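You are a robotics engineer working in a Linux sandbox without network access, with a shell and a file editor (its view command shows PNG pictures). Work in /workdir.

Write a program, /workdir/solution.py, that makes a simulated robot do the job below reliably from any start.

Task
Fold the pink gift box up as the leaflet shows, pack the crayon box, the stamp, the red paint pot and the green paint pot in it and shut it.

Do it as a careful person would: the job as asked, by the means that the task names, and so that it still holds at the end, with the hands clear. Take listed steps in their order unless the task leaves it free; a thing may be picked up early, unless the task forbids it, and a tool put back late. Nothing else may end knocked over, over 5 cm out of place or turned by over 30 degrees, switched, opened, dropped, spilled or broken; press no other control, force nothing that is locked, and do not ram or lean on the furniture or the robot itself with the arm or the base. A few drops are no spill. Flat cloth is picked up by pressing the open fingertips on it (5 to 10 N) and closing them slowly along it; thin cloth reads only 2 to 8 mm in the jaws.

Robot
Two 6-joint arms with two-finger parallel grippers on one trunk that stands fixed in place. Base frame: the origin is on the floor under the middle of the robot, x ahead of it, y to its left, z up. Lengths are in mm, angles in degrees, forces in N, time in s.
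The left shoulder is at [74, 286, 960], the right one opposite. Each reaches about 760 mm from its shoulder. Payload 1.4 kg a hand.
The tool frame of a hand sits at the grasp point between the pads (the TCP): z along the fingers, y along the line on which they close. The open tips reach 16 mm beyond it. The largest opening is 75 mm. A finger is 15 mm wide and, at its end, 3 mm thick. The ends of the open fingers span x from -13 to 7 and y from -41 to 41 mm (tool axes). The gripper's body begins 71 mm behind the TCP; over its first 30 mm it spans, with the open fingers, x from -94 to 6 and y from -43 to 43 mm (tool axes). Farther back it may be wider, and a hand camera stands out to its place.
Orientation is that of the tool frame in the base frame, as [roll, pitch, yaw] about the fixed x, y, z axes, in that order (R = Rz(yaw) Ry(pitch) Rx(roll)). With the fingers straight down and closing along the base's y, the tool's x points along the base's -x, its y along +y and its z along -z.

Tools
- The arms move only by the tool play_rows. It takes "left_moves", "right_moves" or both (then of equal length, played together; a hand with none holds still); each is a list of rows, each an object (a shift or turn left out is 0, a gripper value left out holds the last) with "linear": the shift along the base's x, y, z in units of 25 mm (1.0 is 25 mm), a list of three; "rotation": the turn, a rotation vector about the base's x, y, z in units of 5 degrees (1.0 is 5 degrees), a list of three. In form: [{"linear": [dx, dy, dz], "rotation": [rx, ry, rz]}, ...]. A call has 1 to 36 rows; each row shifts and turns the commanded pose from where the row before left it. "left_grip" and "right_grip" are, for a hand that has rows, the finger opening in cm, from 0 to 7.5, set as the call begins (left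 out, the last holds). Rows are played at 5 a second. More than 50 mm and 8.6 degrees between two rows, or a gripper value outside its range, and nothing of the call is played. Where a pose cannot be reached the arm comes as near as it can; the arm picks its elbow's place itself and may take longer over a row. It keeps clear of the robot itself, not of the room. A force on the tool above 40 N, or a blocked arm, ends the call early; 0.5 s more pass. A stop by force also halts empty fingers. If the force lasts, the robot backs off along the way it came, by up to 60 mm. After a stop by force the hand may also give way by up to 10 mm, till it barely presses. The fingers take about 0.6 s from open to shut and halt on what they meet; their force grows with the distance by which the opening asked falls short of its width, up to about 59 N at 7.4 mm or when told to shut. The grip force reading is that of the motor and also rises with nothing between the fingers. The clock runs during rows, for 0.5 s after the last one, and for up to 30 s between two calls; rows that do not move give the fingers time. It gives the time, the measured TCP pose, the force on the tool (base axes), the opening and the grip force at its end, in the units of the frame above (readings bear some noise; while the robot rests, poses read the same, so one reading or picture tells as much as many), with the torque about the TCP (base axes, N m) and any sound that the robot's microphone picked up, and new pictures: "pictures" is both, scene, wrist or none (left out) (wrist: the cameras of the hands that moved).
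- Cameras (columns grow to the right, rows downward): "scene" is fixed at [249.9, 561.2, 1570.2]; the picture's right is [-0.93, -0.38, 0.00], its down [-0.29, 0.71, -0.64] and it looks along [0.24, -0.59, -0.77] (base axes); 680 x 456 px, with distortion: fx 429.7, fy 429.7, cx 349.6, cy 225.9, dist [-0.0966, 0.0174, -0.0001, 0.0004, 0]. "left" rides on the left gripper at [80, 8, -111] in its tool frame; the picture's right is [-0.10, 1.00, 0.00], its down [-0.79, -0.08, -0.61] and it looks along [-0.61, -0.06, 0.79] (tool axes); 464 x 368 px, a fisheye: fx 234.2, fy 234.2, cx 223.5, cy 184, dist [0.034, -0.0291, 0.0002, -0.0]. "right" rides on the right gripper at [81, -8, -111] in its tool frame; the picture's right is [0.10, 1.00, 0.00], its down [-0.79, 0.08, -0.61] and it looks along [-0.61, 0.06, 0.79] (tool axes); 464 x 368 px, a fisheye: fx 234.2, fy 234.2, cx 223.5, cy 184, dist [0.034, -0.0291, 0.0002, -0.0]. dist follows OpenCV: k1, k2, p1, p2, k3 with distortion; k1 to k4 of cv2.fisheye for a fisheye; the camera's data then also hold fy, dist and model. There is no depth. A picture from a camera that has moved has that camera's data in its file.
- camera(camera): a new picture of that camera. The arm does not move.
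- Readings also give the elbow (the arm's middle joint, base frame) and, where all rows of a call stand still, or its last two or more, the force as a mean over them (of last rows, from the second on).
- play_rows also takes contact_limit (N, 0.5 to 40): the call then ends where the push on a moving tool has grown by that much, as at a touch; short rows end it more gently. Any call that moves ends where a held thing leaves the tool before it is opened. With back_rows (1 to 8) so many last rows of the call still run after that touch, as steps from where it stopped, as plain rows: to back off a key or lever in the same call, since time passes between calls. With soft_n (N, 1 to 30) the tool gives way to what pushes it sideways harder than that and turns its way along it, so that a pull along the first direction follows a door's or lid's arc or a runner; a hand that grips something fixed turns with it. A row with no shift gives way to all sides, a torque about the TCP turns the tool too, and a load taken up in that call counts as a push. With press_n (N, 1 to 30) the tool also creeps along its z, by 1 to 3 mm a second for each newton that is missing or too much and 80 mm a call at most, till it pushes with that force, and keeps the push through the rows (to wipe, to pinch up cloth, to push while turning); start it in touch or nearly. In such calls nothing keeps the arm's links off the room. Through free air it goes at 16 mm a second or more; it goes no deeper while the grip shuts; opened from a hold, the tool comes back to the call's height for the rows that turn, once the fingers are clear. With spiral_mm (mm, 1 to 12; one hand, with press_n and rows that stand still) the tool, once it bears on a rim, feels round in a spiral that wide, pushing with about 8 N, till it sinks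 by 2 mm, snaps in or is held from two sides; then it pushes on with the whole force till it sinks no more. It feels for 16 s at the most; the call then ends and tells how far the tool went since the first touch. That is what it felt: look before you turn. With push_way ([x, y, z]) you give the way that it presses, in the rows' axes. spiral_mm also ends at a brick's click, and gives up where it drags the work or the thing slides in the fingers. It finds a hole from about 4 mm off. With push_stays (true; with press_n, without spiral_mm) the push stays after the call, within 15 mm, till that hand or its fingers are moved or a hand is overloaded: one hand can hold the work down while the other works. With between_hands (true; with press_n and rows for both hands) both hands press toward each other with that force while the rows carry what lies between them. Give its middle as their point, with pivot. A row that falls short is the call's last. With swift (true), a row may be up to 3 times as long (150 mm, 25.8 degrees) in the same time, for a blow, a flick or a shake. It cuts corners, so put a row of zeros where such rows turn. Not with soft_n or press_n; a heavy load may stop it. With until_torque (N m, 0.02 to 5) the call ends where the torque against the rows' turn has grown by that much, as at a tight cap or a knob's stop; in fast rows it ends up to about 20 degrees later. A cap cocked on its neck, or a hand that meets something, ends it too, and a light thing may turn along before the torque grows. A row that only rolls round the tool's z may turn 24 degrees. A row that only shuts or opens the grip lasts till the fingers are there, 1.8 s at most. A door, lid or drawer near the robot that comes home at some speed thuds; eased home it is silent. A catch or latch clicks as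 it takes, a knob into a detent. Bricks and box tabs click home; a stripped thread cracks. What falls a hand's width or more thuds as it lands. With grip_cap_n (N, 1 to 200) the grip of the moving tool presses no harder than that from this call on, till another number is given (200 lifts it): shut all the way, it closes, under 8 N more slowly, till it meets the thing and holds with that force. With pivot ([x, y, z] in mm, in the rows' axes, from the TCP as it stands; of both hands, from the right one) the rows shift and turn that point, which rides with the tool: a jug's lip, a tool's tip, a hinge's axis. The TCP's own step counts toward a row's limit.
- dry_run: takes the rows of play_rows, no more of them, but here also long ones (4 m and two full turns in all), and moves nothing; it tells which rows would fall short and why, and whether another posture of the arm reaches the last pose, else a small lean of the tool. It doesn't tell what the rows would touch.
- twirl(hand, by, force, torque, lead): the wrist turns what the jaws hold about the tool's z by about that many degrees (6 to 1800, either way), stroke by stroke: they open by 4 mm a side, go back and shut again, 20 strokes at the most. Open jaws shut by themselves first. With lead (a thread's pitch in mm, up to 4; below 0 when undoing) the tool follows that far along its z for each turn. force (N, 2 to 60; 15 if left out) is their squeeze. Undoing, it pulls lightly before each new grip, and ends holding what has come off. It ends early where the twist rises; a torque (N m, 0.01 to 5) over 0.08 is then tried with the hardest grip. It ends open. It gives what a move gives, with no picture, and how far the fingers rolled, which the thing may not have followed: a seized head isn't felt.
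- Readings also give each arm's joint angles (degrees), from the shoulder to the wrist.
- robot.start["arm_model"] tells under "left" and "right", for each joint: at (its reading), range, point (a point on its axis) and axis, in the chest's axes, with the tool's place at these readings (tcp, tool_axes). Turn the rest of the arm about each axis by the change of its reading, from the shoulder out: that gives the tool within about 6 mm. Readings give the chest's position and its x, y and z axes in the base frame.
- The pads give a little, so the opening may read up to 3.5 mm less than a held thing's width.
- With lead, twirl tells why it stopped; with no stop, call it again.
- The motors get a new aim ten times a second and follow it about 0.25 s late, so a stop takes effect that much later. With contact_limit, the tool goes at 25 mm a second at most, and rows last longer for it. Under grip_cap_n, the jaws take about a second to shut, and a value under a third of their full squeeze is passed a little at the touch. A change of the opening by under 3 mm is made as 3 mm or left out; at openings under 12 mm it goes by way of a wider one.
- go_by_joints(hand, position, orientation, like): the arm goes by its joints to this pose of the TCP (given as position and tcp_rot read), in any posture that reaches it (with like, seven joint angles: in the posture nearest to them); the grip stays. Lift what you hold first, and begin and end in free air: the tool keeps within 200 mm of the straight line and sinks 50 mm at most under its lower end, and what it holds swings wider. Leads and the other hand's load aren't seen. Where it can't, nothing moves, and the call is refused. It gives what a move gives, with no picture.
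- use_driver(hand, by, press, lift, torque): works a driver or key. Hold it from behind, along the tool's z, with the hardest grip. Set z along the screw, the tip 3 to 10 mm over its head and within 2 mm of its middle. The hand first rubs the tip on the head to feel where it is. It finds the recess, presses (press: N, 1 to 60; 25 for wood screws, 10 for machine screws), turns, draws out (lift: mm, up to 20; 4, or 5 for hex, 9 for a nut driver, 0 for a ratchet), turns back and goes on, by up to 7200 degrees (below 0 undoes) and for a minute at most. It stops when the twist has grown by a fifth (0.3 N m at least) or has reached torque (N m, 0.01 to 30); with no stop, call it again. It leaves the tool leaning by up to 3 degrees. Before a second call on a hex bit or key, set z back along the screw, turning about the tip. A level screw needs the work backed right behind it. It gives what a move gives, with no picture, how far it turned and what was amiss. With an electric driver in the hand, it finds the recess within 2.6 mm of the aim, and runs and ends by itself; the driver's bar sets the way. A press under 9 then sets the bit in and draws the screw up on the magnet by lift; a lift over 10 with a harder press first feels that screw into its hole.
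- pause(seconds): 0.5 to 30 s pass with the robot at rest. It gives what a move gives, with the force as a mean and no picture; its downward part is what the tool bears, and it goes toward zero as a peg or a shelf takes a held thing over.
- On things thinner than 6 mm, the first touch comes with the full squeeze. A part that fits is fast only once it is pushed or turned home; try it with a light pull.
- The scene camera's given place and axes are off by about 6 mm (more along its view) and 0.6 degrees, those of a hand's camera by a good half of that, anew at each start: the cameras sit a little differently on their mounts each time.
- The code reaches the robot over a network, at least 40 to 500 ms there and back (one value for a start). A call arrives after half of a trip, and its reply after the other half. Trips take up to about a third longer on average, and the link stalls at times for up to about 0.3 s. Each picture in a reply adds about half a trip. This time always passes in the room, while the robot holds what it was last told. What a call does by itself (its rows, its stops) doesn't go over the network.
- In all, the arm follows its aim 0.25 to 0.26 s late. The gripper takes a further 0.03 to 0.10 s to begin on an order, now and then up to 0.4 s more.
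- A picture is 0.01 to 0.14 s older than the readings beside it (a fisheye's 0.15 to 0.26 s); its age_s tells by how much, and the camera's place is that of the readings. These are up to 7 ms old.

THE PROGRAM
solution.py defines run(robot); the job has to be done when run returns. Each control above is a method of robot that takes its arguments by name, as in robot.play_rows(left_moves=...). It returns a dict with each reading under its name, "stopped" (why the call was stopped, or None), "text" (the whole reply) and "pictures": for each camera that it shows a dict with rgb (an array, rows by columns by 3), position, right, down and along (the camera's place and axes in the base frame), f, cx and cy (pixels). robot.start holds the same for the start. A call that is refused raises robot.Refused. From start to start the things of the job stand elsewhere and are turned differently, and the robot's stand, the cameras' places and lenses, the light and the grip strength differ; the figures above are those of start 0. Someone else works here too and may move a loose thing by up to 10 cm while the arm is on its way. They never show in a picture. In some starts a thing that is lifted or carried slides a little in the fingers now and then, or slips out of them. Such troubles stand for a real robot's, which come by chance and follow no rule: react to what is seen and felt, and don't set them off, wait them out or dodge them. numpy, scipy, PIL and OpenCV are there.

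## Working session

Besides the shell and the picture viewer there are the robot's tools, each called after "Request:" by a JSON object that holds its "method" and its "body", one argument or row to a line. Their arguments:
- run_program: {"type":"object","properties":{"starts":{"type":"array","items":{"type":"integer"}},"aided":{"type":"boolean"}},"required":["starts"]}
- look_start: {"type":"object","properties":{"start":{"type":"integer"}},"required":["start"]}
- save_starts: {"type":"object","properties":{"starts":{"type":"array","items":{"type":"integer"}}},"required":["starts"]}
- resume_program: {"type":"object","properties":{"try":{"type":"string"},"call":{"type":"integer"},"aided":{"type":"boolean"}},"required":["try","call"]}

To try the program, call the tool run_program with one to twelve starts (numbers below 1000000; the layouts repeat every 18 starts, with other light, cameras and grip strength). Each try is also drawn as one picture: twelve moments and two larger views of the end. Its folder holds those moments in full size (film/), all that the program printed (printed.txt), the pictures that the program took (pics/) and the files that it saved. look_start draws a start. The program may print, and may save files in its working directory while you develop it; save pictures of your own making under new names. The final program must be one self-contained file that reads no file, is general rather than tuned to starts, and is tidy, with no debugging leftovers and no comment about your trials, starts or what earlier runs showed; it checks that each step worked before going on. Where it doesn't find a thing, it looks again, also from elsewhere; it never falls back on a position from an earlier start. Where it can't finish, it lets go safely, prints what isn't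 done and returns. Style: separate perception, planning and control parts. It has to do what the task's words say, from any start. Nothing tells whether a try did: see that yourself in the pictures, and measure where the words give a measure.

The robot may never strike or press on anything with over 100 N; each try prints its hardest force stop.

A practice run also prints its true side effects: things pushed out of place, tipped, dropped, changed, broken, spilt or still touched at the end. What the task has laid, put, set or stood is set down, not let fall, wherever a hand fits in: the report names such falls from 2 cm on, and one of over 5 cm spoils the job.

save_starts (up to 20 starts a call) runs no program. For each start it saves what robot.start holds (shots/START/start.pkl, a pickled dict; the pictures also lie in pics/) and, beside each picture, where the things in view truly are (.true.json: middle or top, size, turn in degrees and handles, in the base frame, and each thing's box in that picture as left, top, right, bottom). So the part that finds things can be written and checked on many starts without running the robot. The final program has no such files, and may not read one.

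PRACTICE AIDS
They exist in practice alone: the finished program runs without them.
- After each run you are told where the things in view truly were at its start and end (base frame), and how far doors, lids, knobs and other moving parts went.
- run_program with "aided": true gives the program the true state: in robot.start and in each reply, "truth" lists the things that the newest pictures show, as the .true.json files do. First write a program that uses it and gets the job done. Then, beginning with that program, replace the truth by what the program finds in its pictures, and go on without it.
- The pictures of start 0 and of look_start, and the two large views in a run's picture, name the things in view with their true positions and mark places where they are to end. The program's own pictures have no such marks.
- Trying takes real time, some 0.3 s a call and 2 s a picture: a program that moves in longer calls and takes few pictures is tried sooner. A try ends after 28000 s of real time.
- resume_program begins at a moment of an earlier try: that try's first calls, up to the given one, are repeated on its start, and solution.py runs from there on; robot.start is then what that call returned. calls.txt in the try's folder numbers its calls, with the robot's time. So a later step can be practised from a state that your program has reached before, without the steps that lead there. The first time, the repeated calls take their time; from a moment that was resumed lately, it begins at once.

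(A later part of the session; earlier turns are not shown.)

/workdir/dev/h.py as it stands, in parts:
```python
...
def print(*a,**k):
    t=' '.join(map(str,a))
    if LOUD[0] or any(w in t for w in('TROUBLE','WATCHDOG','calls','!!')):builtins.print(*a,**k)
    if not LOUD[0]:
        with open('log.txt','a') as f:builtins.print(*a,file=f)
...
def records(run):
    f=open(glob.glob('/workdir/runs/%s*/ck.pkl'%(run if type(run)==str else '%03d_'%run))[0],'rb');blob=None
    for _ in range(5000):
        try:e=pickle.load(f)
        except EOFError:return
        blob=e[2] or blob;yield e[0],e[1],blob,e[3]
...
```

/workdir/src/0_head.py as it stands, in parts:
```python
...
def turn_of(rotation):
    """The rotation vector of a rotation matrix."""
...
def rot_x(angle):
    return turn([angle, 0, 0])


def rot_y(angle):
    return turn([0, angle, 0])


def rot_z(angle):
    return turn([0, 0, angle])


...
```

```bash
cd /workdir; cat dev/h.py solution.py dev/tr.py dev/rd.py dev/sheet.py dev/tsee.py dev/all.sh dev/mock.py
```

```text
"""practice harness: loads src/*.py, spies on the robot, keeps checkpoints"""
import glob,pickle,time,sys,os,threading
for _f in sorted(glob.glob('/workdir/src/[0-9]_*.py')):exec(compile(open(_f).read(),_f,'exec'))
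import builtins
cv2.setNumThreads(1)
LOUD=[True]
def print(*a,**k):
    t=' '.join(map(str,a))
    if LOUD[0] or any(w in t for w in('TROUBLE','WATCHDOG','calls','!!')):builtins.print(*a,**k)
    if not LOUD[0]:
        with open('log.txt','a') as f:builtins.print(*a,file=f)
np.set_printoptions(precision=1,suppress=True,linewidth=170)
TN={'front':'front wall','top':'wall top','inner':'inner wall','back':'back wall','lid':'lid','flap':'lid flap'}
for _m,_w in(('-','right'),('+','left')):TN.update({'side'+_m:_w+' side','front ear'+_m:_w+' front ear','back ear'+_m:_w+' back ear','wing'+_m:_w+' lid wing'})
SH={n:''.join(w[0] for w in n.strip('+-').split())+n[-1] if n[-1] in'+-' else n for n in PANELS}
def watchdog(spy,total,idle=400):
    t0=time.time()
    def w():
        for _ in range(100000):
            time.sleep(2)
            if time.time()-t0>total or time.time()-spy.beat>idle:
                print('WATCHDOG',flush=True);import faulthandler;faulthandler.dump_traceback(sys.stderr)
                import _thread;_thread.interrupt_main();time.sleep(20);os._exit(3)
    threading.Thread(target=w,daemon=True).start()
def key(r):return np.r_[r['t']*.3,r['left_position'],r['right_position'],r['left_finger_gap']*.3,r['right_finger_gap']*.3]
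class Spy:
    def __init__(s,robot,total=1500):
        s.r=robot;s.start=robot.start;s.Refused=robot.Refused;s.last=robot.start;s.truth={};s.fresh={};s.job=None;s.beat=time.time();s.n=0;s.blob=None;s.snaps=0
        s.note(robot.start);watchdog(s,total);s.f=open('ck.pkl','wb');s.mock=type(robot).__name__=='Mock'
    def note(s,r):
        s.beat=time.time()
        if 'left_position' in r:s.last=r
        if r.get('truth'):s.fresh={x['name']:x for x in r['truth']};s.truth.update(s.fresh)
    def keep(s):
        j=s.job
        if j is None:return
        blob=pickle.dumps(({k:v for k,v in j.__dict__.items() if k not in('arms','estimate')},j.estimate.__dict__,s.truth))
        pickle.dump((key(s.last),{k:v for k,v in j.arms.__dict__.items() if k not in('robot','estimate','readings')},None if blob==s.blob else blob,{k:v for k,v in s.last.items() if k not in('pictures','truth','arm_model')}),s.f);s.blob=blob;s.f.flush()
    def __getattr__(s,name):
        def call(**k):
            s.keep();r=getattr(s.r,name)(**k);s.note(r);s.n+=1
            for l in r['text'].split('\n'):
                if ':' not in l[:26] and 'joints allow' not in l and l.strip() and name!='camera' or any(w in l for w in('sound','click','reach','short','heard')):print('   >>',s.n,l[:170])
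            if name=='camera' and not s.mock:
                p=dict(r['pictures'][k['camera']]);p['rgb']=cv2.imencode('.png',p['rgb'])[1]
                pickle.dump(dict(cam=k['camera'],pic=p,last={k:v for k,v in s.last.items() if k!='pictures'},truth=s.truth,est=s.job.estimate.__dict__),open('snap%03d.pkl'%s.snaps,'wb'))
            s.snaps+=name=='camera'
            return r
        return call
    def restore(s,run):
        best=None
        for e in records(run):
            d=abs(e[0]-key(s.start)).max()
            if best is None or d<=best[0]+1e-6:best=(d,e)
        j=s.job;a,b,t=pickle.loads(best[1][2]);j.__dict__.update(a);j.estimate.__dict__.update(b);j.arms.__dict__.update(best[1][1]);s.truth={**t,**s.truth};print('restored %.1f'%best[0])
def records(run):
    f=open(glob.glob('/workdir/runs/%s*/ck.pkl'%(run if type(run)==str else '%03d_'%run))[0],'rb');blob=None
    for _ in range(5000):
        try:e=pickle.load(f)
        except EOFError:return
        blob=e[2] or blob;yield e[0],e[1],blob,e[3]
_aim=Arms.aim
def _aim2(s,hand,station,box):
    m=joint_margin(placed(station,box),hand)
    if m<2:print('   MARGIN',hand,round(m,1),station.point,inverse(placed(station,box),hand))
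    return _aim(s,hand,station,box)
Arms.aim=_aim2
def balls(pose,hand):
    P=arm_chain(inverse(pose,hand),hand)[0];B=[np.c_[pose[0]+HAND_BALLS[:,:3]@pose[1].T,HAND_BALLS[:,3]]]
    for a,b,r in((1,2,42),(2,3,36),(3,4,36)):B.append(np.c_[np.linspace(P[a],P[b],8),np.full(8,r)])
    return np.vstack(B)
def apart(L,R):
    a,b=balls(L,'left'),balls(R,'right');return (np.linalg.norm(a[:,None,:3]-b[None,:,:3],axis=-1)-a[:,None,3]-b[None,:,3]).min()
_rows0=Arms._rows
def _rows2(s,hand,poses,pace):
    rows=_rows0(s,hand,poses,pace)
    if DevJob.spy.mock:
        o=s.command['left' if hand=='right' else 'right'];m=999
        for P,R in rows:m=min(m,apart((P,R),o) if hand=='left' else apart(o,(P,R)))
        if m<int(os.environ.get('NEAR',15)):print('   NEAR',hand,[f.name for f in __import__('traceback').extract_stack() if '4_job' in f.filename or 'solution' in f.filename][2:],round(m),P)
    return rows
Arms._rows=_rows2
def _note(s,hand,goal,lag,extra,u):
    j=DevJob.spy.job
    if j.spy.mock:return
    print('   f',u,(goal.point-lag).round(),'lag',lag.round(),'F',(goal.force+extra)[1:],'gap %.0f gf %.0f'%(s.gap(hand),s.readings[hand+'_gripper_force']))
    j.nf=getattr(j,'nf',0)+1
    if getattr(j,'watch',None) and j.nf%j.watch[1]==0:j.true('',j.watch[0])
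Arms.note=_note
def true_box(T):b=T['pink gift box'];return vec(*b['centre'][:2],b['yaw']-180)
class DevJob(Job):
    def __init__(s,robot,run=None,total=1500):
        spy=Spy(robot,total);super().__init__(spy);spy.job=s;DevJob.spy=spy
        if run is not None and robot.start['t']>0:spy.restore(run)
    def glance(s,hand):
        E=s.estimate;un=[n for k in E.unsure for n in k]
        if s.spy.mock:E.unsure.clear();s.arms.clicks+=1;return True
        ok=super().glance(hand);T=s.spy.truth;txt=''
        if T:
            e=E.box-true_box(T);e[2]=wrap(e[2]);F=s.spy.fresh;txt=str(e)
            for n in PANELS:
                a=F.get('pink gift box '+TN[n],{}).get('now')
                if a is not None and(n in un or abs(a-E.angle(n))>4):txt+=' %s %.0f/%.0f'%(SH[n],E.angle(n),a)
        else:txt=str(E.box)+' '.join(' %s %.0f'%(SH[n],E.angle(n)) for n in un)
        print(' see%d'%(s.spy.snaps-1),'t%.0f'%s.spy.last['t'],hand[0],'ok' if ok else 'NO','%d/%d'%E.quality[:2],txt,'?%s'%list(E.unsure) if E.unsure else '');return ok
    def spot(s,name,near,reach):
        if s.spy.mock:
            t=s.spy.truth[name];k=s.__dict__.setdefault('mk',{}).setdefault(name,[vec(*t['centre'][:2],8),t['yaw']])
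            if reach==90:k[0]=k[0]-50*unit(k[0]-vec(60,-300,8))
            if near[1]>-20:k[:]=[near,s.estimate.box[2]]
            return tuple(k)
        r=super().spot(name,near,reach);t=s.spy.fresh.get(name)
        print(' spot%d'%(s.spy.snaps-1),'t%.0f'%s.spy.last['t'],name[:5],r and(r[0],r[1],s.in_box(r[0]) if r[0][1]>-30 else ''),'err %s %.0f'%(r[0][:2]-t['centre'][:2],wrap(r[1]-t['yaw'],GOODS[name].period or 1)) if t and r else '');return r
    def carry(s,good,picking):
        g=Arms.gap
        if s.spy.mock:Arms.gap=lambda s,h:good.width
        r=super().carry(good,picking);Arms.gap=g
        return r
    def true(s,tag='',cam='scene',adopt=False):
        s.arms.picture(cam);F=s.spy.fresh;T=s.spy.truth
        A={n:F['pink gift box '+TN[n]]['now'] for n in PANELS if 'pink gift box '+TN[n] in F}
        print(' TRUE%d'%(s.spy.snaps-1),tag,true_box(T),'z',T['pink gift box']['centre'][2],' '.join('%s=%.0f'%(SH[n],a) for n,a in A.items() if abs(a-getattr(s,'shown',{}).get(n,0))>.9))
        s.shown={**getattr(s,'shown',{}),**{n:a for n,a in A.items() if abs(a-getattr(s,'shown',{}).get(n,0))>.9}}
        if adopt:
            for n,a in A.items():s.estimate.panel_moved(n,a,spread=1);s.estimate.unsure.pop((n,),None)
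    def sync(s,h):
        L=s.spy.last;s.arms.readings=s.spy.go_by_joints(hand=h,position=list(L[h+'_position']),orientation=list(L[h+'_tcp_rot']),like=list(L[h+'_joint angles']))
        r=L[h+'_tcp_rot'];s.arms.command[h]=(vec(*L[h+'_position']),rot_z(r[2])@rot_y(r[1])@rot_x(r[0]))
    def st(s,tag,h):
        x=s.arms.station(h,s.estimate.box);L=s.spy.last
        print('  ',tag,h[0],'tip',x.point,'lean',-np.degrees(np.arcsin(x.attitude[:2,2])),'F',rot_z(-s.estimate.box[2])@L[h+'_ft_force'],'gap',L[h+'_finger_gap'],'gf',L[h+'_gripper_force'],'t%.0f'%L['t'])
    def trace(s,h,strokes,cam=None,skip=0):
        for i,k in enumerate(strokes):
            s.arms.play(h,[k])
            if i>=skip:
                s.st('s%d'%i,h)
                if cam:s.true('',cam)
def split(strokes,n=1):
    out=[]
    for k in strokes:
        S=k.stations
        out+=[k._replace(stations=S[i:i+n]) for i in range(0,len(S),n)] or [k]
    return out
def main(robot,plan,run=None,total=1500,loud=True):
    LOUD[0]=loud or type(robot).__name__=='Mock'
    j=DevJob(robot,run,total);t0=time.time()
    try:plan(j)
    except Trouble as e:print('TROUBLE',e)
    j.spy.keep();print('calls',j.spy.n,'t',j.spy.last['t'],'real %.0f cpu %.0f'%(time.time()-t0,time.process_time()))
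import sys
sys.path.insert(0,'/workdir/dev')
from h import *
def shut(j):
    A=j.arms;E=j.estimate
    A.play('right',[Stroke([fence(100,110),fence(95,40)],0,35),Stroke([fence(79,38)],pace=15)])
    A.play('left',lid_approach(55)+lid_push(55,155))
    E.panel_moved('back',89,spread=2);E.panel_moved('lid',66,55,80);E.box_moved(3)
    f0=E.angle('flap');print('f0',f0)
    A.play('right',[Stroke([fence(108,62),fence(112,100),on_flap(155,f0,f0,16)],pace=25,rest=1)])
    j.glance('right');j.true('near')
    x=A.steer('right',[on_flap(155,f0,f0),on_flap(156,f0+10,f0),on_flap(157,f0+18,f0)],np.zeros(3));j.true('over')
    print('== hand-over call',j.spy.n)
    A.play('left',[Stroke([on_lid(155,clear=30)],pace=20)]);j.true('l off')
    b,e=back_stop(22);A.play('left',b);j.st('stop','left');j.true('stop')
    for sl,f in((158,75),(159,85),(160,94),(160,101),(162,102),(164,102),(166,102),(168,101),(170,100)):
        x=A.steer('right',[on_flap(sl,f,f0)],x);j.true('%d/%d'%(sl,f),'right')
    A.play('right',[Stroke([on_flap(170,92,92)],pace=10,rest=1)]);j.true('relax')
    A.play('left',e+lid_approach(168)+lid_push(166,171));j.true('l on')
    A.play('right',[Stroke([fence(100,75),fence(110,110)],pace=20)])
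    A.play('left',lid_push(171,181,4));j.true('pressed')
    A.play('left',[Stroke([on_lid(180,clear=6)],pace=10),Stroke([on_lid(180,clear=70)],pace=20,rest=3)]);j.true('off')
    j.spy.pause(seconds=20);j.true('later')
def plan(j):
    b=true_box(j.spy.truth);var=int(b[0])%2;print('!! variant',var,b)
    for s in ('find_box','fold_sides_and_wings','fold_front_ears','roll_front_wall','lock_front_wall','raise_back_wall','pack_goods'):
        print('==',s,'call',j.spy.n,'t',j.spy.last['t'])
        if s=='roll_front_wall':
            j.watch=('right',3)
            if var:j.arms.let_go('left');j.hold('left',brace(30));j.estimate.panel_moved('side+',89)
        getattr(j,s)();j.watch=None;j.true(s)
    print('== shut call',j.spy.n);shut(j)
def run(robot):main(robot,plan,None,3600,False)
import sys,pickle,glob
sys.path.insert(0,'/workdir/dev')
from h import *
def snap(run,i):return pickle.load(open(glob.glob('/workdir/runs/%s*/snap%03d.pkl'%(run,int(i)))[0],'rb'))
def angles(d):return {n:d['truth'].get('pink gift box '+TN[n],{}).get('now',0) for n in PANELS}
if __name__=='__main__':
  for a in sys.argv[1:]:
    r,i=a.split(':');d=snap(r,i);print(a,true_box(d['truth']),' '.join('%s=%.1f'%(SH[n],v) for n,v in angles(d).items()))
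import sys;sys.path.insert(0,'/workdir/dev')
from h import *
run,hand,t0,t1=sys.argv[1],sys.argv[2],float(sys.argv[3]),float(sys.argv[4]);box=vec(*map(float,sys.argv[5].split(','))) if len(sys.argv)>5 else None
last=None
for k,a,b,L in records(run):
    if t0<=L['t']<=t1:
        E=Estimate();E.__dict__.update(pickle.loads(b)[1]);bx=E.box if box is None else box
        r=L[hand+'_tcp_rot'];q=inverse((vec(*L[hand+'_position']),rot_z(r[2])@rot_y(r[1])@rot_x(r[0])),hand)
        P,R=E.tool_pose(q,hand);B=rot_z(-bx[2]);g=L[hand+'_finger_gap']
        T=[B@(P+R@vec(0,s*g/2,16)-[bx[0],bx[1],TABLE]) for s in(-1,1)]
        txt='%s %s lean %s gap %.0f gf %.0f F %s'%(T[0].round(),T[1].round(),-np.degrees(np.arcsin((B@R)[:2,2])).round(),g,L[hand+'_gripper_force'],(B@L[hand+'_ft_force']).round())
        if last is None or abs(np.r_[T[0],T[1]]-last).max()>1.5:print('t%.0f'%L['t'],txt.replace('.',''));last=np.r_[T[0],T[1]]
import sys,pickle,glob,cv2,numpy as np
run=sys.argv[1];ims=[]
for i in sys.argv[2:]:
    d=pickle.load(open(glob.glob('/workdir/runs/%s*/snap%03d.pkl'%(run,int(i)))[0],'rb'));im=cv2.imdecode(d['pic']['rgb'],1)[...,::-1].copy()
    if d['cam']=='scene':im=cv2.resize(im[140:416,200:548],(464,368),interpolation=cv2.INTER_CUBIC)
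    cv2.putText(im,i,(4,18),0,.6,(0,255,255),2);ims.append(im)
c=3 if len(ims)!=4 else 2;ims+=[ims[0]*0]*(-len(ims)%c)
cv2.imwrite('/tmp/m.png',np.vstack([np.hstack(ims[i:i+c]) for i in range(0,len(ims),c)]))
import sys,pickle,glob,time
exec(open('/workdir/src/0_head.py').read()+open('/workdir/src/1_see.py').read())
np.set_printoptions(precision=1,suppress=True,linewidth=170)
TN={'front':'front wall','top':'wall top','inner':'inner wall','back':'back wall','lid':'lid','flap':'lid flap'}
for m,w in(('-','right'),('+','left')):TN.update({'side'+m:w+' side','front ear'+m:w+' front ear','back ear'+m:w+' back ear','wing'+m:w+' lid wing'})
def qof(L,h):
    r=L[h+'_tcp_rot'];return inverse((np.array(L[h+'_position']),rot_z(r[2])@rot_y(r[1])@rot_x(r[0])),h)
def draw(view,E,txt=''):
    im=cv2.resize(view.rgb.astype(np.uint8),None,fx=1.5,fy=1.5,interpolation=cv2.INTER_CUBIC)
    o=Outline(view,E.box,E.mean[E.ANGLES],slice(None));e,f,s=o.measure(view,2.5)
    for u,l,f,s in zip(o.pixel,o.line,f,s):
        if abs(u).max()<900:cv2.circle(im,tuple(((u+.5)*1.5-.5).round().astype(int).tolist()),1,((0,0,255) if l else (0,255,0)) if f else (255,0,0) if s else (255,255,0),-1)
    cv2.putText(im,txt,(4,16),0,.55,(255,255,0),2);return im
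def sheet(ims,c=3):
    ims=ims+[ims[0]*0]*(-len(ims)%c);cv2.imwrite('/tmp/m.png',np.vstack([np.hstack(ims[i:i+c]) for i in range(0,len(ims),c)])[...,::-1])
if __name__=='__main__':
    E=Estimate();s=pickle.load(open('shots/11/start.pkl','rb'));v=View(s['pictures']['scene'])
    t=time.time();sc,box=search_box(v,vec(430,210,0),np.zeros(14),160,45);print(sc,box,time.time()-t);E.box_moved(0,box)
    for h in HANDS:
        v=View(s['pictures'][h]);print(h,E.absorb(v,h,qof(s,h),75),np.array(E.quality),E.box)
    old=vec(401,124,1);oa={n:0 for n in PANELS};ims={}
    fs=[f for r in(35,36,37) for f in sorted(glob.glob('runs/%03d_*/snap*.pkl'%r))]+sorted(glob.glob('runs/038_*/snap*.pkl'))[:4]+sorted(glob.glob('runs/039_*/snap*.pkl'))
    for f in fs:
        d=pickle.load(open(f,'rb'));T=d['truth'];b=T['pink gift box'];tb=vec(*b['centre'][:2],b['yaw']-180);db=tb-old;db[2]=wrap(db[2]);old=tb
        if abs(db).max()>10:E.box_moved(8,E.box+db+[5,-5,2])
        else:E.box_moved(3)
        for n in PANELS:
            a=T.get('pink gift box '+TN[n],{'now':0})['now']
            if abs(a-oa[n])>6:E.panel_moved(n,a+8,-4,178)
            elif abs(a-oa[n])>1:E.panel_moved(n,E.angle(n))
            oa[n]=a
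        for h in HANDS:
            if h not in d['pics']:continue
            t=time.time();v=View(d['pics'][h]);ok=E.absorb(v,h,qof(d['last'],h),d['last'][h+'_finger_gap']);e=E.box-tb;e[2]=wrap(e[2])
            k=f[6:8]+'.'+f[-6:-4];ims[k]=draw(v,E,k)
            print(k,h[0],int(ok),np.array(E.quality),e,' '.join('%s %.0f/%.0f'%(n,E.angle(n),oa[n]) for n in PANELS if abs(E.angle(n)-oa[n])>2.5),list(E.unsure) or '','%.1fs'%(time.time()-t))
    print({h:(len(e),np.median(e,0),np.std(e,0)) for h,e in E.tip_errors.items()})
    pickle.dump(E.__dict__,open('dev/est11.pkl','wb'))
    if sys.argv[1:]:sheet([ims[k] for k in sys.argv[1:]])
#!/bin/bash
cd /workdir
for i in ${@:-0 1 2 3 4 5 6 7 8 9 10 11 12 13 14 15 16 17}; do echo "--- $i $(timeout 100 python3 dev/mock2.py $i 2>&1 | grep -v -e '^==' -e 'MOCK DONE' -e 'mock: unr' -e TRUE -e ' tip \[' | awk '{k=$1$2$4$5; if(!(k in s)){print; s[k]=1}}' | tail -6)"; done
import sys,os,pickle,json,importlib.util
sys.path.insert(0,'/workdir/dev')
from kin import *
class Mock:
    class Refused(Exception):pass
    def __init__(s,i):
        s.start=pickle.load(open(f'/workdir/shots/{i}/start.pkl','rb'));T={}
        for c in['scene','left','right']:
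            for t in json.load(open(f'/workdir/shots/{i}/pics/000_{c}.true.json'))['things']:T[t['name']]=t
        s.start['truth']=list(T.values());s.s=dict(s.start);s.s['text']='';s.n=0
    def out(s):
        s.n+=1
        if s.n>3000:raise SystemExit('too many calls')
        return dict(s.s)
    def put(s,h,P,R):
        q=ik(P,R,h)
        if margin(P,R,h)<0 and s.n!=getattr(s,'said',-1):s.said=s.n;print('   mock: unreachable',s.n,h,P.round(),None if q is None else q.round())
        s.s[h+'_position']=list(P);s.s[h+'_tcp_rot']=list(R2rpy(R))
        if q is not None:s.s[h+'_joint angles']=list(q[:2])+[0]+list(q[2:])
    def play_rows(s,**k):
        for h in('left','right'):
            rows=k.get(h+'_moves')
            if not rows:continue
            assert 1<=len(rows)<=36;json.dumps(k);n=len(rows)
            P=np.array(s.s[h+'_position']);R=rpy2R(s.s[h+'_tcp_rot'])
            for r in rows:
                d=25*np.array(r.get('linear',[0,0,0]));w=5*np.array(r.get('rotation',[0,0,0]))
                assert np.linalg.norm(d)<=50.01 and np.linalg.norm(w)<=8.61,(d,w)
                P=P+d;R=vr(w)@R;s.put(h,P,R)
            if h+'_grip' in k:assert 0<=k[h+'_grip']<=7.5;s.s[h+'_finger_gap']=k[h+'_grip']*10
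        s.s['t']+=n*.2+.5;return s.out()
    def dry_run(s,**k):json.dumps(k);return {'text':'all rows can be played'}
    def camera(s,camera):return s.out()
    def pause(s,seconds):s.s['t']+=seconds;return s.out()
    def go_by_joints(s,hand,position,orientation,like=None):s.put(hand,np.array(position),rpy2R(orientation));return s.out()
if __name__=='__main__':
    sp=importlib.util.spec_from_file_location('sol','/workdir/solution.py');m=importlib.util.module_from_spec(sp);sp.loader.exec_module(m)
    os.makedirs('/tmp/mock',exist_ok=True);os.chdir('/tmp/mock');r=Mock(int(sys.argv[1])%18)
    if len(sys.argv)>2:
        import glob;log=pickle.load(open(glob.glob('/workdir/runs/%03d_*/rig.pkl'%int(sys.argv[2]))[0],'rb'))
        e=log[-1] if len(sys.argv)<4 else min(log,key=lambda e:abs(e['t']-float(sys.argv[3])))
        for h,P in zip(('left','right'),e['key']):r.put(h,np.array(P),e['cmd'][h][1])
        r.s['t']=e['t'];r.s['truth']=list(e['truth'].values());r.start=dict(r.s)
    m.run(r);print('MOCK DONE calls',r.n,'t',r.s['t'])
```

```bash
cd /workdir; for s in 3 9 10 12; do echo "#### $s"; grep -v '^   f' runs/074_start$s/log.txt | cut -c1-200 | head -50; done
```

```text
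#### 3
!! variant 1 [ 393.  248. -333.]
== find_box call 0 t 0.0
 see1 t2 l ok 222/229 [ 3.4  0.7 -0.5] 
 see2 t6 l ok 171/176 [-3.2  2.2 -0.2] 
 see3 t10 l ok 137/142 [-5.1  1.7 -0.3] 
 see4 t13 l ok 136/140 [-4.8  1.8 -0.2] 
 see5 t17 l ok 149/167 [-5.4  2.4 -0.1] 
 TRUE6 find_box [ 393.  248. -333.] z 741.0 
== fold_sides_and_wings call 12 t 17.0
 see7 t20 l ok 113/129 [-5.9  2.8 -0.3] 
 see8 t30 l ok 87/103 [-7.2  2.7 -0.1] s- 18/16 
 see9 t40 l ok 83/99 [-6.5  3.1 -0.2] s- 27/27 
 see10 t50 l ok 81/97 [-5.2  2.6 -0.2] s- 38/37 
 see11 t64 l ok 85/100 [-5.6  2.8 -0.1] s- 69/68 
 see12 t81 l ok 85/101 [-5.5  3.1 -0.1] s- 79/79 
 see13 t99 l ok 86/101 [-6.2  2.5 -0.2] s- 83/82 
 see14 t100 l ok 130/148 [-6.7  2.8 -0.1] 
 see15 t111 l ok 140/160 [-7.1  4.2 -0.2] 
 see16 t113 l ok 85/92 [-6.7  2.8 -0.3] 
 see17 t123 l ok 70/78 [-6.1  1.8 -0.5] w- 22/21 
 see18 t132 l ok 73/78 [-6.1  2.5  0.3] w- 42/40 
 see19 t147 l ok 74/78 [-5.9  1.8 -0. ] w- 87/86 
 see20 t153 l ok 117/125 [-9.1  2.6  0.1] 
 see21 t168 l ok 181/198 [-5.2 -0.3  0.1] 
 see22 t170 l ok 86/91 [-6.4  0.9  0.4] 
   >> 122 stopped in row 9 (left hand): the force on the tool passed its limit at 40 N (the readings are from after the stop); the commanded pose is now the measured one
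 see23 t180 l ok 45/48 [-5.7  2.5  0.8] s+ 15/15 
 see24 t191 l ok 76/80 [-6.5  1.3 -0.2] s+ 8/9 
 see25 t201 l ok 76/79 [-6.6  1.6 -0.3] s+ 6/9 
 see26 t210 l ok 76/79 [-5.5  2.4 -0.2] s+ 8/9 
 see27 t221 l ok 76/79 [-5.4  2.2 -0.3] s+ 7/9 
   >> 157 stopped in row 2 (left hand): the force on the tool passed its limit at 40 N (the readings are from after the stop); the commanded pose is now the measured one
 see28 t229 l ok 77/80 [-6.5  3.3  0.5] s+ 9/9 
 see29 t239 l ok 72/75 [-5.   1.7 -0.1] s+ 19/20 
 see30 t249 l ok 72/75 [-5.1  1.6 -0.4] s+ 28/28 
 see31 t258 l ok 73/77 [-5.   1.7  0.3] s+ 33/34 
 see32 t273 l ok 73/77 [-3.9  1.7  0.2] s+ 66/67 
 see33 t290 l ok 77/80 [-4.5  1.1 -0.2] s+ 74/75 
 see34 t308 l ok 77/80 [-4.1  1.  -0.3] s+ 79/79 
 see35 t326 l ok 78/81 [-3.9  1.1 -0.5] s+ 79/80 
 see36 t345 l ok 79/83 [-5.3  1.4 -0.5] s+ 81/81 
TROUBLE the side+ does not stay up
calls 243 t 344.7 real 671 cpu 9
#### 9
!! variant 0 [484. 127.  -8.]
== find_box call 0 t 0.0
 see1 t1 l ok 190/196 [-5.1  1.9  0.2] 
 see2 t5 l ok 158/162 [-10.5   2.7   0.6] 
 see3 t10 l ok 114/118 [-13.    2.6   0.5] 
 see4 t14 l ok 179/190 [-13.1   3.1   0.8] 
 TRUE5 find_box [484. 127.  -8.] z 741.0 
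== fold_sides_and_wings call 10 t 13.6
 see6 t17 l ok 110/122 [-12.5   4.7   0.4] 
 see7 t26 l ok 89/100 [-14.2   6.5   0.4] s- 14/13 
 see8 t36 l ok 88/98 [-11.5   5.1   0.5] s- 24/23 
 see9 t46 l ok 82/97 [-12.5   5.5   0.3] s- 26/29 
 see10 t55 l ok 85/95 [-13.    5.1   0.3] s- 34/35 
 see11 t67 l ok 81/98 [-13.8   6.2   0.7] s- 67/66 
 see12 t83 l ok 88/101 [-12.5   5.1   0.6] s- 76/74 
 see13 t99 l ok 85/99 [-12.6   7.5   0.9] s- 80/78 
   >> 85 stopped in row 3 (left hand): the force on the tool passed its limit at 40 N (the readings are from after the stop); the commanded pose is now the measured one
 see14 t115 l ok 61/75 [-14.5   7.5   0.4] s- 84/80 
 see15 t116 l ok 140/158 [-11.4   4.2   0.2] 
 see16 t126 l ok 139/158 [-14.6   7.4   0.9] 
 see17 t128 l ok 76/80 [-16.    3.3   0.9] 
 see18 t138 l ok 70/73 [-15.4   3.7   0.7] w- 1/0 
 see19 t139 l ok 76/80 [-15.3   3.1   0.7] 
 see20 t148 l ok 68/72 [-16.7   5.    0.7] w- 2/0 
 see21 t150 l ok 76/80 [-16.1   3.7   0.7] 
 see22 t159 l ok 70/73 [-16.3   5.5   0.8] w- 1/0 
 see23 t160 l ok 77/81 [-15.6   4.1   0.6] 
 see24 t169 l ok 72/75 [-16.    3.3   0.7] w- -1/0 
 see25 t170 l ok 76/79 [-16.6   3.9   0.8] 
 see26 t180 l ok 68/73 [-15.5   5.8   0.4] w- 5/0 
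 see27 t181 l ok 76/80 [-15.7   4.8   0.5] 
 see28 t190 l ok 68/73 [-15.8   6.    0.5] w- 7/0 
 see29 t199 l ok 69/73 [-17.1   6.4   0.5] w- 1/0 
 see30 t201 l ok 76/81 [-16.6   4.    0.5] 
 see31 t210 l ok 70/73 [-17.1   6.3   0.5] w- 2/0 
 see32 t211 l ok 77/81 [-16.2   4.6   0.5] 
 see33 t220 l ok 70/73 [-17.2   6.5   0.6] w- 2/0 
 see34 t221 l ok 76/81 [-16.1   5.3   0.4] 
 see35 t230 l ok 69/73 [-15.4   5.7   0.1] w- 3/0 
 see36 t232 l ok 77/82 [-16.2   4.5   0.3] 
 see37 t241 l ok 70/73 [-16.8   4.4   0.4] w- 0/0 
 see38 t242 l ok 76/80 [-16.7   3.5   0.5] 
 see39 t252 l ok 69/73 [-16.7   7.3   0.3] w- 3/0 
 see40 t253 l ok 76/81 [-17.2   5.6   0.4] 
 see41 t262 l ok 70/73 [-16.8   5.4   0.3] w- -0/0 
 see42 t264 l ok 77/81 [-16.2   4.5   0.4] 
 see43 t273 l ok 68/73 [-15.2   6.2   0. ] w- 5/0 
TROUBLE the wing- does not stay up
calls 221 t 272.7 real 546 cpu 10
#### 10
!! variant 0 [ 440.  271. -341.]
== find_box call 0 t 0.0
 see1 t2 l ok 219/225 [ 5.6  5.2 -0.4] 
 see2 t8 l ok 163/167 [ 2.1  5.8 -1. ] 
 see3 t11 l ok 145/149 [ 1.7  6.7 -0.1] 
 see4 t15 l ok 125/128 [ 1.4  6.  -0. ] 
 see5 t18 l ok 172/183 [1.4 5.9 0. ] 
 TRUE6 find_box [ 440.  271. -341.] z 741.0 
== fold_sides_and_wings call 12 t 18.4
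 see7 t21 l ok 110/116 [ 2.1  7.  -0.3] 
 see8 t31 l ok 90/100 [2.6 7.5 0.8] s- 15/15 
 see9 t41 l ok 89/99 [2.1 6.9 0.8] s- 27/26 
 see10 t50 l ok 85/95 [2.8 8.2 0.1] s- 39/39 
 see11 t64 l ok 84/97 [3.  8.1 0.1] s- 70/69 
   >> 50 stopped in row 2 (left hand): the force on the tool passed its limit at 40 N (the readings are from after the stop); the commanded pose is now the measured one
 see12 t75 l ok 74/78 [1.9 7.6 0.2] s- 71/69 
 see13 t92 l ok 87/95 [1.9 7.2 1. ] s- 82/81 fe- -0/-8 be- 0/-8 
 see14 t109 l ok 87/97 [1.9 6.6 0.9] s- 86/85 fe- -0/-10 be- -0/-10 
 see15 t115 l ok 103/114 [0.1 5.  0.9] fe- -0/-10 be- -0/-10 
 see16 t124 l ok 135/151 [0.4 9.3 0.2] fe- 1/-10 be- 0/-10 
 see17 t130 l ok 78/85 [0.7 5.9 0.9] be- 0/-10 
 see18 t139 l ok 69/74 [0.2 6.8 1.2] be- 0/-10 w- -1/0 
 see19 t141 l ok 76/81 [0.5 6.6 1.1] be- 0/-10 
 see20 t151 l ok 69/75 [-0.1  5.7  1.2] be- 0/-10 w- -1/0 
 see21 t152 l ok 74/79 [-0.3  5.8  1.2] be- 0/-10 
 see22 t162 l ok 70/74 [-0.8  6.1  1.3] be- 0/-10 w- -3/0 
 see23 t164 l ok 75/80 [-1.2  6.5  1.3] be- 0/-10 
 see24 t174 l ok 67/74 [-0.8  6.6  1.2] be- 0/-10 w- -1/0 
 see25 t175 l ok 76/81 [-0.9  7.2  1.3] be- 0/-10 
 see26 t184 l ok 70/75 [-0.4  7.   1.2] be- 0/-10 w- -2/0 
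 see27 t186 l ok 73/78 [-0.5  6.9  1.2] be- 0/-10 
 see28 t195 l ok 66/75 [-0.9  6.6  1.2] be- 0/-10 w- -2/0 
 see29 t197 l ok 75/80 [-1.2  6.8  1.2] be- 0/-10 
 see30 t206 l ok 70/75 [-0.4  6.4  1.1] be- 0/-10 w- -2/0 
 see31 t208 l ok 75/81 [-0.7  6.4  1.1] be- 0/-10 
 see32 t217 l ok 67/74 [-1.6  6.3  1.1] be- 0/-10 w- -2/0 
 see33 t219 l ok 74/79 [-1.6  6.1  1.1] be- 0/-10 
 see34 t229 l ok 69/73 [-0.6  5.9  1.1] be- 0/-10 w- -2/0 
 see35 t230 l ok 76/81 [-1.   6.1  1.1] be- 0/-10 
 see36 t240 l ok 68/72 [-0.6  6.5  1.1] be- 0/-10 w- -2/0 
 see37 t242 l ok 74/79 [-1.   6.7  1.2] be- 0/-10 
 see38 t252 l ok 67/75 [-1.4  5.8  1.1] be- 0/-10 w- -2/0 
 see39 t253 l ok 74/79 [-1.5  5.8  1.1] be- 0/-10 
 see40 t264 l ok 65/73 [0.3 7.1 1.1] be- 0/-10 w- 21/20 
 see41 t274 l ok 69/73 [0.3 6.4 0.3] be- 0/-10 w- 12/10 
 see42 t283 l ok 70/75 [-1.   6.   0.5] be- 0/-10 w- 7/10 
TROUBLE the wing- does not stay up
calls 210 t 283.3 real 542 cpu 10
#### 12
!! variant 0 [440. 128. -34.]
== find_box call 0 t 0.0
 see1 t1 l ok 195/202 [-4.5  4.2  0.8] 
 see2 t6 l ok 146/150 [-7.   4.9  0.5] 
 see3 t10 l ok 172/181 [-6.6  3.5  0.1] 
 see4 t13 l ok 80/81 [-6.5  2.8  0.1] 
 see5 t17 l ok 172/177 [-6.8  3.   0.2] 
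 TRUE6 find_box [440. 128. -34.] z 741.0 
== fold_sides_and_wings call 12 t 17.2
 see7 t21 l ok 117/127 [-7.6  5.1  0.2] 
 see8 t32 l ok 103/105 [-8.6  2.8 -0.1] s- 18/16 
 see9 t42 l ok 102/105 [-7.9  3.6  0.1] s- 29/27 
 see10 t53 l ok 105/107 [-7.9  3.7  0.1] s- 43/40 
 see11 t68 l ok 104/106 [-7.4  4.1  0.3] s- 72/71 
 see12 t85 l ok 104/107 [-7.8  3.4  0.2] s- 80/78 
 see13 t103 l ok 105/107 [-8.9  4.5  0.4] s- 82/80 
 see14 t109 l ok 137/155 [-8.7  3.4  0.3] 
 see15 t120 l ok 137/154 [-9.2  2.9  0.1] 
 see16 t123 l ok 88/92 [-8.3  2.5  0. ] 
 see17 t133 l ok 69/78 [-7.1  1.8 -0.1] w- 22/22 
 see18 t143 l ok 73/79 [-6.9  1.4 -0.3] w- 42/41 
 see19 t158 l ok 72/82 [-6.8  2.4  0.5] w- 87/85 
 see20 t164 l ok 144/150 [-10.5   2.5   0.8] 
 see21 t177 l ok 167/176 [-5.7  0.7  0.2] 
 see22 t180 l ok 94/97 [-8.   0.9  0.3] 
   >> 123 stopped in row 9 (left hand): the force on the tool passed its limit at 40 N (the readings are from after the stop); the commanded pose is now the measured one
 see23 t189 l ok 49/51 [-7.7  1.7  0.6] s+ 13/14 
 see24 t200 l ok 74/77 [-8.1  0.9  0.4] s+ 24/24 
 see25 t210 l ok 75/79 [-8.1  0.3  0.4] s+ 12/11 
 see26 t221 l ok 74/78 [-7.5  0.8  0.3] s+ 8/11 
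 see27 t231 l ok 75/78 [-8.3  0.8  0.2] s+ 6/10 
 see28 t242 l ok 75/79 [-7.8  0.4  0. ] s+ 6/10 
 see29 t243 l ok 89/94 [-8.1  0.   0.1] 
 see30 t254 l ok 75/78 [-7.5  0.5 -0.2] s+ 6/10 
 see31 t264 l ok 75/78 [-7.7  1.2 -0.3] s+ 6/10 
 see32 t266 l ok 89/94 [-8.5  0.9 -0.3] 
 see33 t276 l ok 76/79 [-7.4 -0.1 -0.4] s+ 18/20 
 see34 t286 l ok 76/79 [-7.3  1.2 -0.3] s+ 28/29 
 see35 t297 l ok 77/80 [-7.1  1.  -0.3] s+ 38/38 
 see36 t311 l ok 74/77 [-9.4  1.1  0. ] s+ 27/16 
 see37 t321 l ok 75/78 [-8.   0.6 -0.1] s+ 16/15 
 see38 t332 l ok 75/78 [-8.4  0.4  0.2] s+ 26/25 
TROUBLE the side+ does not stay up
calls 224 t 331.6 real 636 cpu 10
```

```bash
cd /workdir; cat > dev/off.py <<'E'
import sys;sys.path.insert(0,'/workdir/dev')
from h import *
run,hand,t0,t1=sys.argv[1],sys.argv[2],float(sys.argv[3]),float(sys.argv[4])
lt=None
for k,a,b,L in records(run):
    if t0<=L['t']<=t1 and L['t']!=lt:
        lt=L['t'];r=L[hand+'_tcp_rot'];P=vec(*L[hand+'_position']);R=rot_z(r[2])@rot_y(r[1])@rot_x(r[0]);C=a['command'][hand]
        print('t%.1f'%L['t'],'z%.0f'%(P[2]-740),'read-cmd',(P-C[0]).round(),turn_of(R@C[1].T).round(1),'F',np.round(L[hand+'_ft_force']),'gap %.0f'%L[hand+'_finger_gap'],(L['stopped'] or '')[:40])
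E
python3 dev/off.py 074_start3 left 150 202; echo; python3 dev/off.py 074_start9 left 99 140; grep -n -i 'stopped in' runs/074_start3/*.txt | head -5
```

```text
t153.3 z103 read-cmd [ 1. -1. -2.] [-0.1  0.2 -0.1] F [ 2. -2. -2.] gap 36 
t154.6 z104 read-cmd [ 2.  1. -2.] [-0.   0.1 -0. ] F [ 3.  1. -1.] gap 36 
t155.9 z33 read-cmd [ 1.  1. -1.] [ 0.2 -0.1 -0.2] F [-4. -1.  3.] gap 36 
t159.3 z33 read-cmd [ 0.  0. -1.] [ 0.1 -0.1  0.2] F [-0. -0.  1.] gap 2 
t165.2 z34 read-cmd [-0.  2.  0.] [-0.6  0.1  0.4] F [-2.  1. -0.] gap 2 
t166.5 z35 read-cmd [0. 2. 1.] [-0.5  0.1  0.4] F [-2.  2.  0.] gap 36 
t167.9 z100 read-cmd [ 1.  0. -4.] [-0.3  0.3  0.2] F [12. -3. -1.] gap 36 
t170.2 z37 read-cmd [ 1.  1. -2.] [-0.2  0.5  0. ] F [ 2. -0. -1.] gap 75 
t171.7 z26 read-cmd [ 1. -1.  0.] [-0.3  0.   0.1] F [-1.  2.  3.] gap 75 
t173.6 z15 read-cmd [39. -4. 24.] [ 1.4 -8.7 -0.5] F [ 2.  0. 26.] gap 75 
t174.6 z15 read-cmd [48. -7. 24.] [  1.3 -10.9  -0.8] F [ 1.  1. 24.] gap 68 
t177.5 z35 read-cmd [0. 0. 0.] [0. 0. 0.] F [ 2. -2.  1.] gap 60 stopped in row 9 (left hand): the force 
t178.9 z33 read-cmd [ 3. -2. -3.] [-0.7 -0.5 -0.1] F [ 1. -0.  2.] gap 74 
t180.2 z94 read-cmd [  5.  -4. -10.] [-1.3 -1.3 -0.4] F [-0.  0. -2.] gap 74 
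t182.4 z22 read-cmd [ 6. -3. -4.] [-1.4 -1.4 -0.9] F [-1. -1.  8.] gap 75 
t184.3 z16 read-cmd [41. -5. 24.] [ 1.  -8.7 -1.4] F [ 2.  1. 32.] gap 74 
t185.7 z14 read-cmd [42. -7. 22.] [ 0.4 -8.5 -1.4] F [ 2.  0. 30.] gap 58 
t188.2 z26 read-cmd [-22.  11.  44.] [4.7 5.6 1.5] F [-3.  0. 26.] gap 57 
t189.6 z29 read-cmd [-7.  3. 23.] [1.5 2.2 0.6] F [ 1. -0. 20.] gap 74 
t191.0 z87 read-cmd [ 7. -4. -8.] [-1.3 -1.3 -1.2] F [ 4. -1. -1.] gap 75 
t192.8 z22 read-cmd [ 7. -4. -3.] [-1.4 -1.6 -1.2] F [ 0. -1.  7.] gap 75 
t194.7 z16 read-cmd [43. -6. 24.] [ 1.  -8.8 -1.5] F [ 1.  1. 35.] gap 74 
t196.1 z14 read-cmd [43. -8. 22.] [ 0.7 -8.9 -1.7] F [ 2. -0. 33.] gap 58 
t198.6 z26 read-cmd [-18.  11.  44.] [4.6 4.7 1.4] F [-4. -0. 29.] gap 57 
t199.5 z29 read-cmd [-6.  2. 23.] [0.9 1.6 0.4] F [ 1. -2. 20.] gap 74 
t201.0 z86 read-cmd [ 6. -6. -9.] [-1.4 -1.2 -1.1] F [ 5. -2. -0.] gap 75 

t100.3 z29 read-cmd [1. 1. 3.] [-0.6 -0.1  0.1] F [-2.  2.  4.] gap 75 
t102.3 z14 read-cmd [ 59. -16.  45.] [ -1.9 -12.7  -0.4] F [-2.  1. 23.] gap 75 
t103.6 z14 read-cmd [ 59. -17.  42.] [ -1.9 -13.3  -0.6] F [-0. -0. 19.] gap 72 
t105.9 z23 read-cmd [ 7.  9. 70.] [ 4.3 -1.6  1. ] F [-3.  1. 24.] gap 71 
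t107.3 z20 read-cmd [-11.  14.  73.] [5.7 2.6 1.6] F [-4.  1. 25.] gap 58 
t108.2 z18 read-cmd [-14.  14.  73.] [5.5 3.4 1.6] F [-3.  1. 26.] gap 48 
t109.2 z16 read-cmd [-17.  15.  73.] [5.7 4.7 1.5] F [-5.  1. 24.] gap 37 
t110.9 z15 read-cmd [ 2.  8. 67.] [2.7 0.5 1. ] F [ 2. -2. 24.] gap 30 
t112.0 z22 read-cmd [0. 0. 0.] [0. 0. 0.] F [ 5. -2.  1.] gap 26 stopped in row 3 (left hand): the force 
t113.3 z27 read-cmd [-9.  0.  3.] [0.5 2.1 0.2] F [ 1. -1.  5.] gap 74 
t114.7 z91 read-cmd [  4.  -6. -13.] [-1.2 -0.8 -0.2] F [-1.  1. -1.] gap 75 
t116.2 z97 read-cmd [ 5. -4. -9.] [-1.2 -0.8 -0.7] F [ 2. -1. -1.] gap 36 
t117.2 z101 read-cmd [ 6. -4. -7.] [-1.6 -1.3 -0.5] F [-4.  3. -0.] gap 36 
t118.4 z31 read-cmd [ 6. -6. -6.] [-1.6 -1.2 -0.5] F [0. 1. 2.] gap 36 
t121.2 z30 read-cmd [ 6. -5. -7.] [-1.2 -1.4 -0.7] F [ 1. -0.  1.] gap 2 
t124.1 z32 read-cmd [ 4. -5. -6.] [-0.6 -1.2 -1. ] F [-0.  0. -1.] gap 2 
t125.1 z32 read-cmd [ 5. -5. -6.] [-0.8 -1.5 -1.1] F [1. 1. 1.] gap 36 
t126.2 z100 read-cmd [ 2. -4. -8.] [-0.9 -1.1 -1. ] F [ 1. -1. -2.] gap 36 
t128.4 z33 read-cmd [ 4. -4. -8.] [-1.2 -1.3 -0.6] F [-2.  1.  1.] gap 75 
t129.6 z23 read-cmd [ 5. -4. -3.] [-1.2 -1.4 -0.7] F [-0.  1.  7.] gap 75 
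t131.4 z16 read-cmd [ 48. -18.  27.] [ -1.6 -10.4  -1.2] F [ 4. -2. 30.] gap 74 
t132.8 z14 read-cmd [ 49. -20.  27.] [ -2.1 -10.2  -1.1] F [ 4. -4. 32.] gap 58 
t135.1 z22 read-cmd [-14.   6.  45.] [3.5 3.6 1.5] F [-4. -0. 25.] gap 58 
t136.4 z26 read-cmd [-4. -0. 24.] [0.8 1.6 0.7] F [ 1. -2. 17.] gap 74 
t138.0 z86 read-cmd [  4.  -4. -10.] [-0.9 -0.8 -0.4] F [-1.  3. -1.] gap 75 
t139.4 z36 read-cmd [ 6. -6. -5.] [-1.4 -1.5 -0.6] F [-0. -0.  1.] gap 75 
runs/074_start3/log.txt:26:   >> 122 stopped in row 9 (left hand): the force on the tool passed its limit at 40 N (the readings are from after the stop); the commanded pose is now the measured one
runs/074_start3/log.txt:32:   >> 157 stopped in row 2 (left hand): the force on the tool passed its limit at 40 N (the readings are from after the stop); the commanded pose is now the measured one
```

```bash
cd /workdir; grep -l go_by_joints runs/*/calls.txt | tail -8; grep -h -n go_by_joints runs/07*/calls.txt runs/06*/calls.txt | cut -c1-260 | head -8; grep -rn "sync(" dev/*.py | head; ls runs/074_start3 | head -20; sed -n 120,126p runs/074_start3/calls.txt | cut -c1-400
```

```text
runs/062_start11/calls.txt
runs/063_start11/calls.txt
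runs/064_start11/calls.txt
runs/065_start11/calls.txt
runs/066_start11/calls.txt
runs/067_start11/calls.txt
runs/068_start11/calls.txt
runs/069_start11/calls.txt
215:215 366.2 s go_by_joints
261:261 452.6 s go_by_joints
215:215 366.2 s go_by_joints
261:261 452.6 s go_by_joints
215:215 366.2 s go_by_joints
261:261 452.6 s go_by_joints
215:215 366.2 s go_by_joints
261:261 452.6 s go_by_joints
dev/exp_065.py:6:    j.sync('right');j.true('','right',True)
dev/h.py:126:    def sync(s,h):
calls.txt
ck.pkl
film
film.png
log.txt
pics
printed.txt
snap000.pkl
snap001.pkl
snap002.pkl
snap003.pkl
snap004.pkl
snap005.pkl
snap006.pkl
snap007.pkl
snap008.pkl
snap009.pkl
snap010.pkl
snap011.pkl
snap012.pkl
120 173.6 s play_rows
121 174.6 s play_rows
122 177.5 s play_rows
123 178.9 s play_rows
124 180.2 s play_rows
125 180.4 s camera
126 182.4 s play_rows
```

```bash
cd /workdir; grep -l "go_by_joints" runs/0*/calls.txt | head -3; for r in 052 053 054 055 056 057 058 059 060 061 062 063 065; do python3 - <<E
import sys;sys.path.insert(0,'/workdir/dev')
from h import *
try:
  R=list(records($(echo $r | sed 's/^0//')))
  for i,(k,a,b,L) in enumerate(R):
    if 'joints' in L['text'][:200] and 'joint angles' not in L['text'][:60]:
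        print('$r',i,repr(L['text'][:200]))
except Exception as e:pass
E
done 2>&1 | head; python3 dev/off.py 065_start11 right 445 475
```

```text
runs/043_start11/calls.txt
runs/044_start11/calls.txt
runs/045_start11/calls.txt
```

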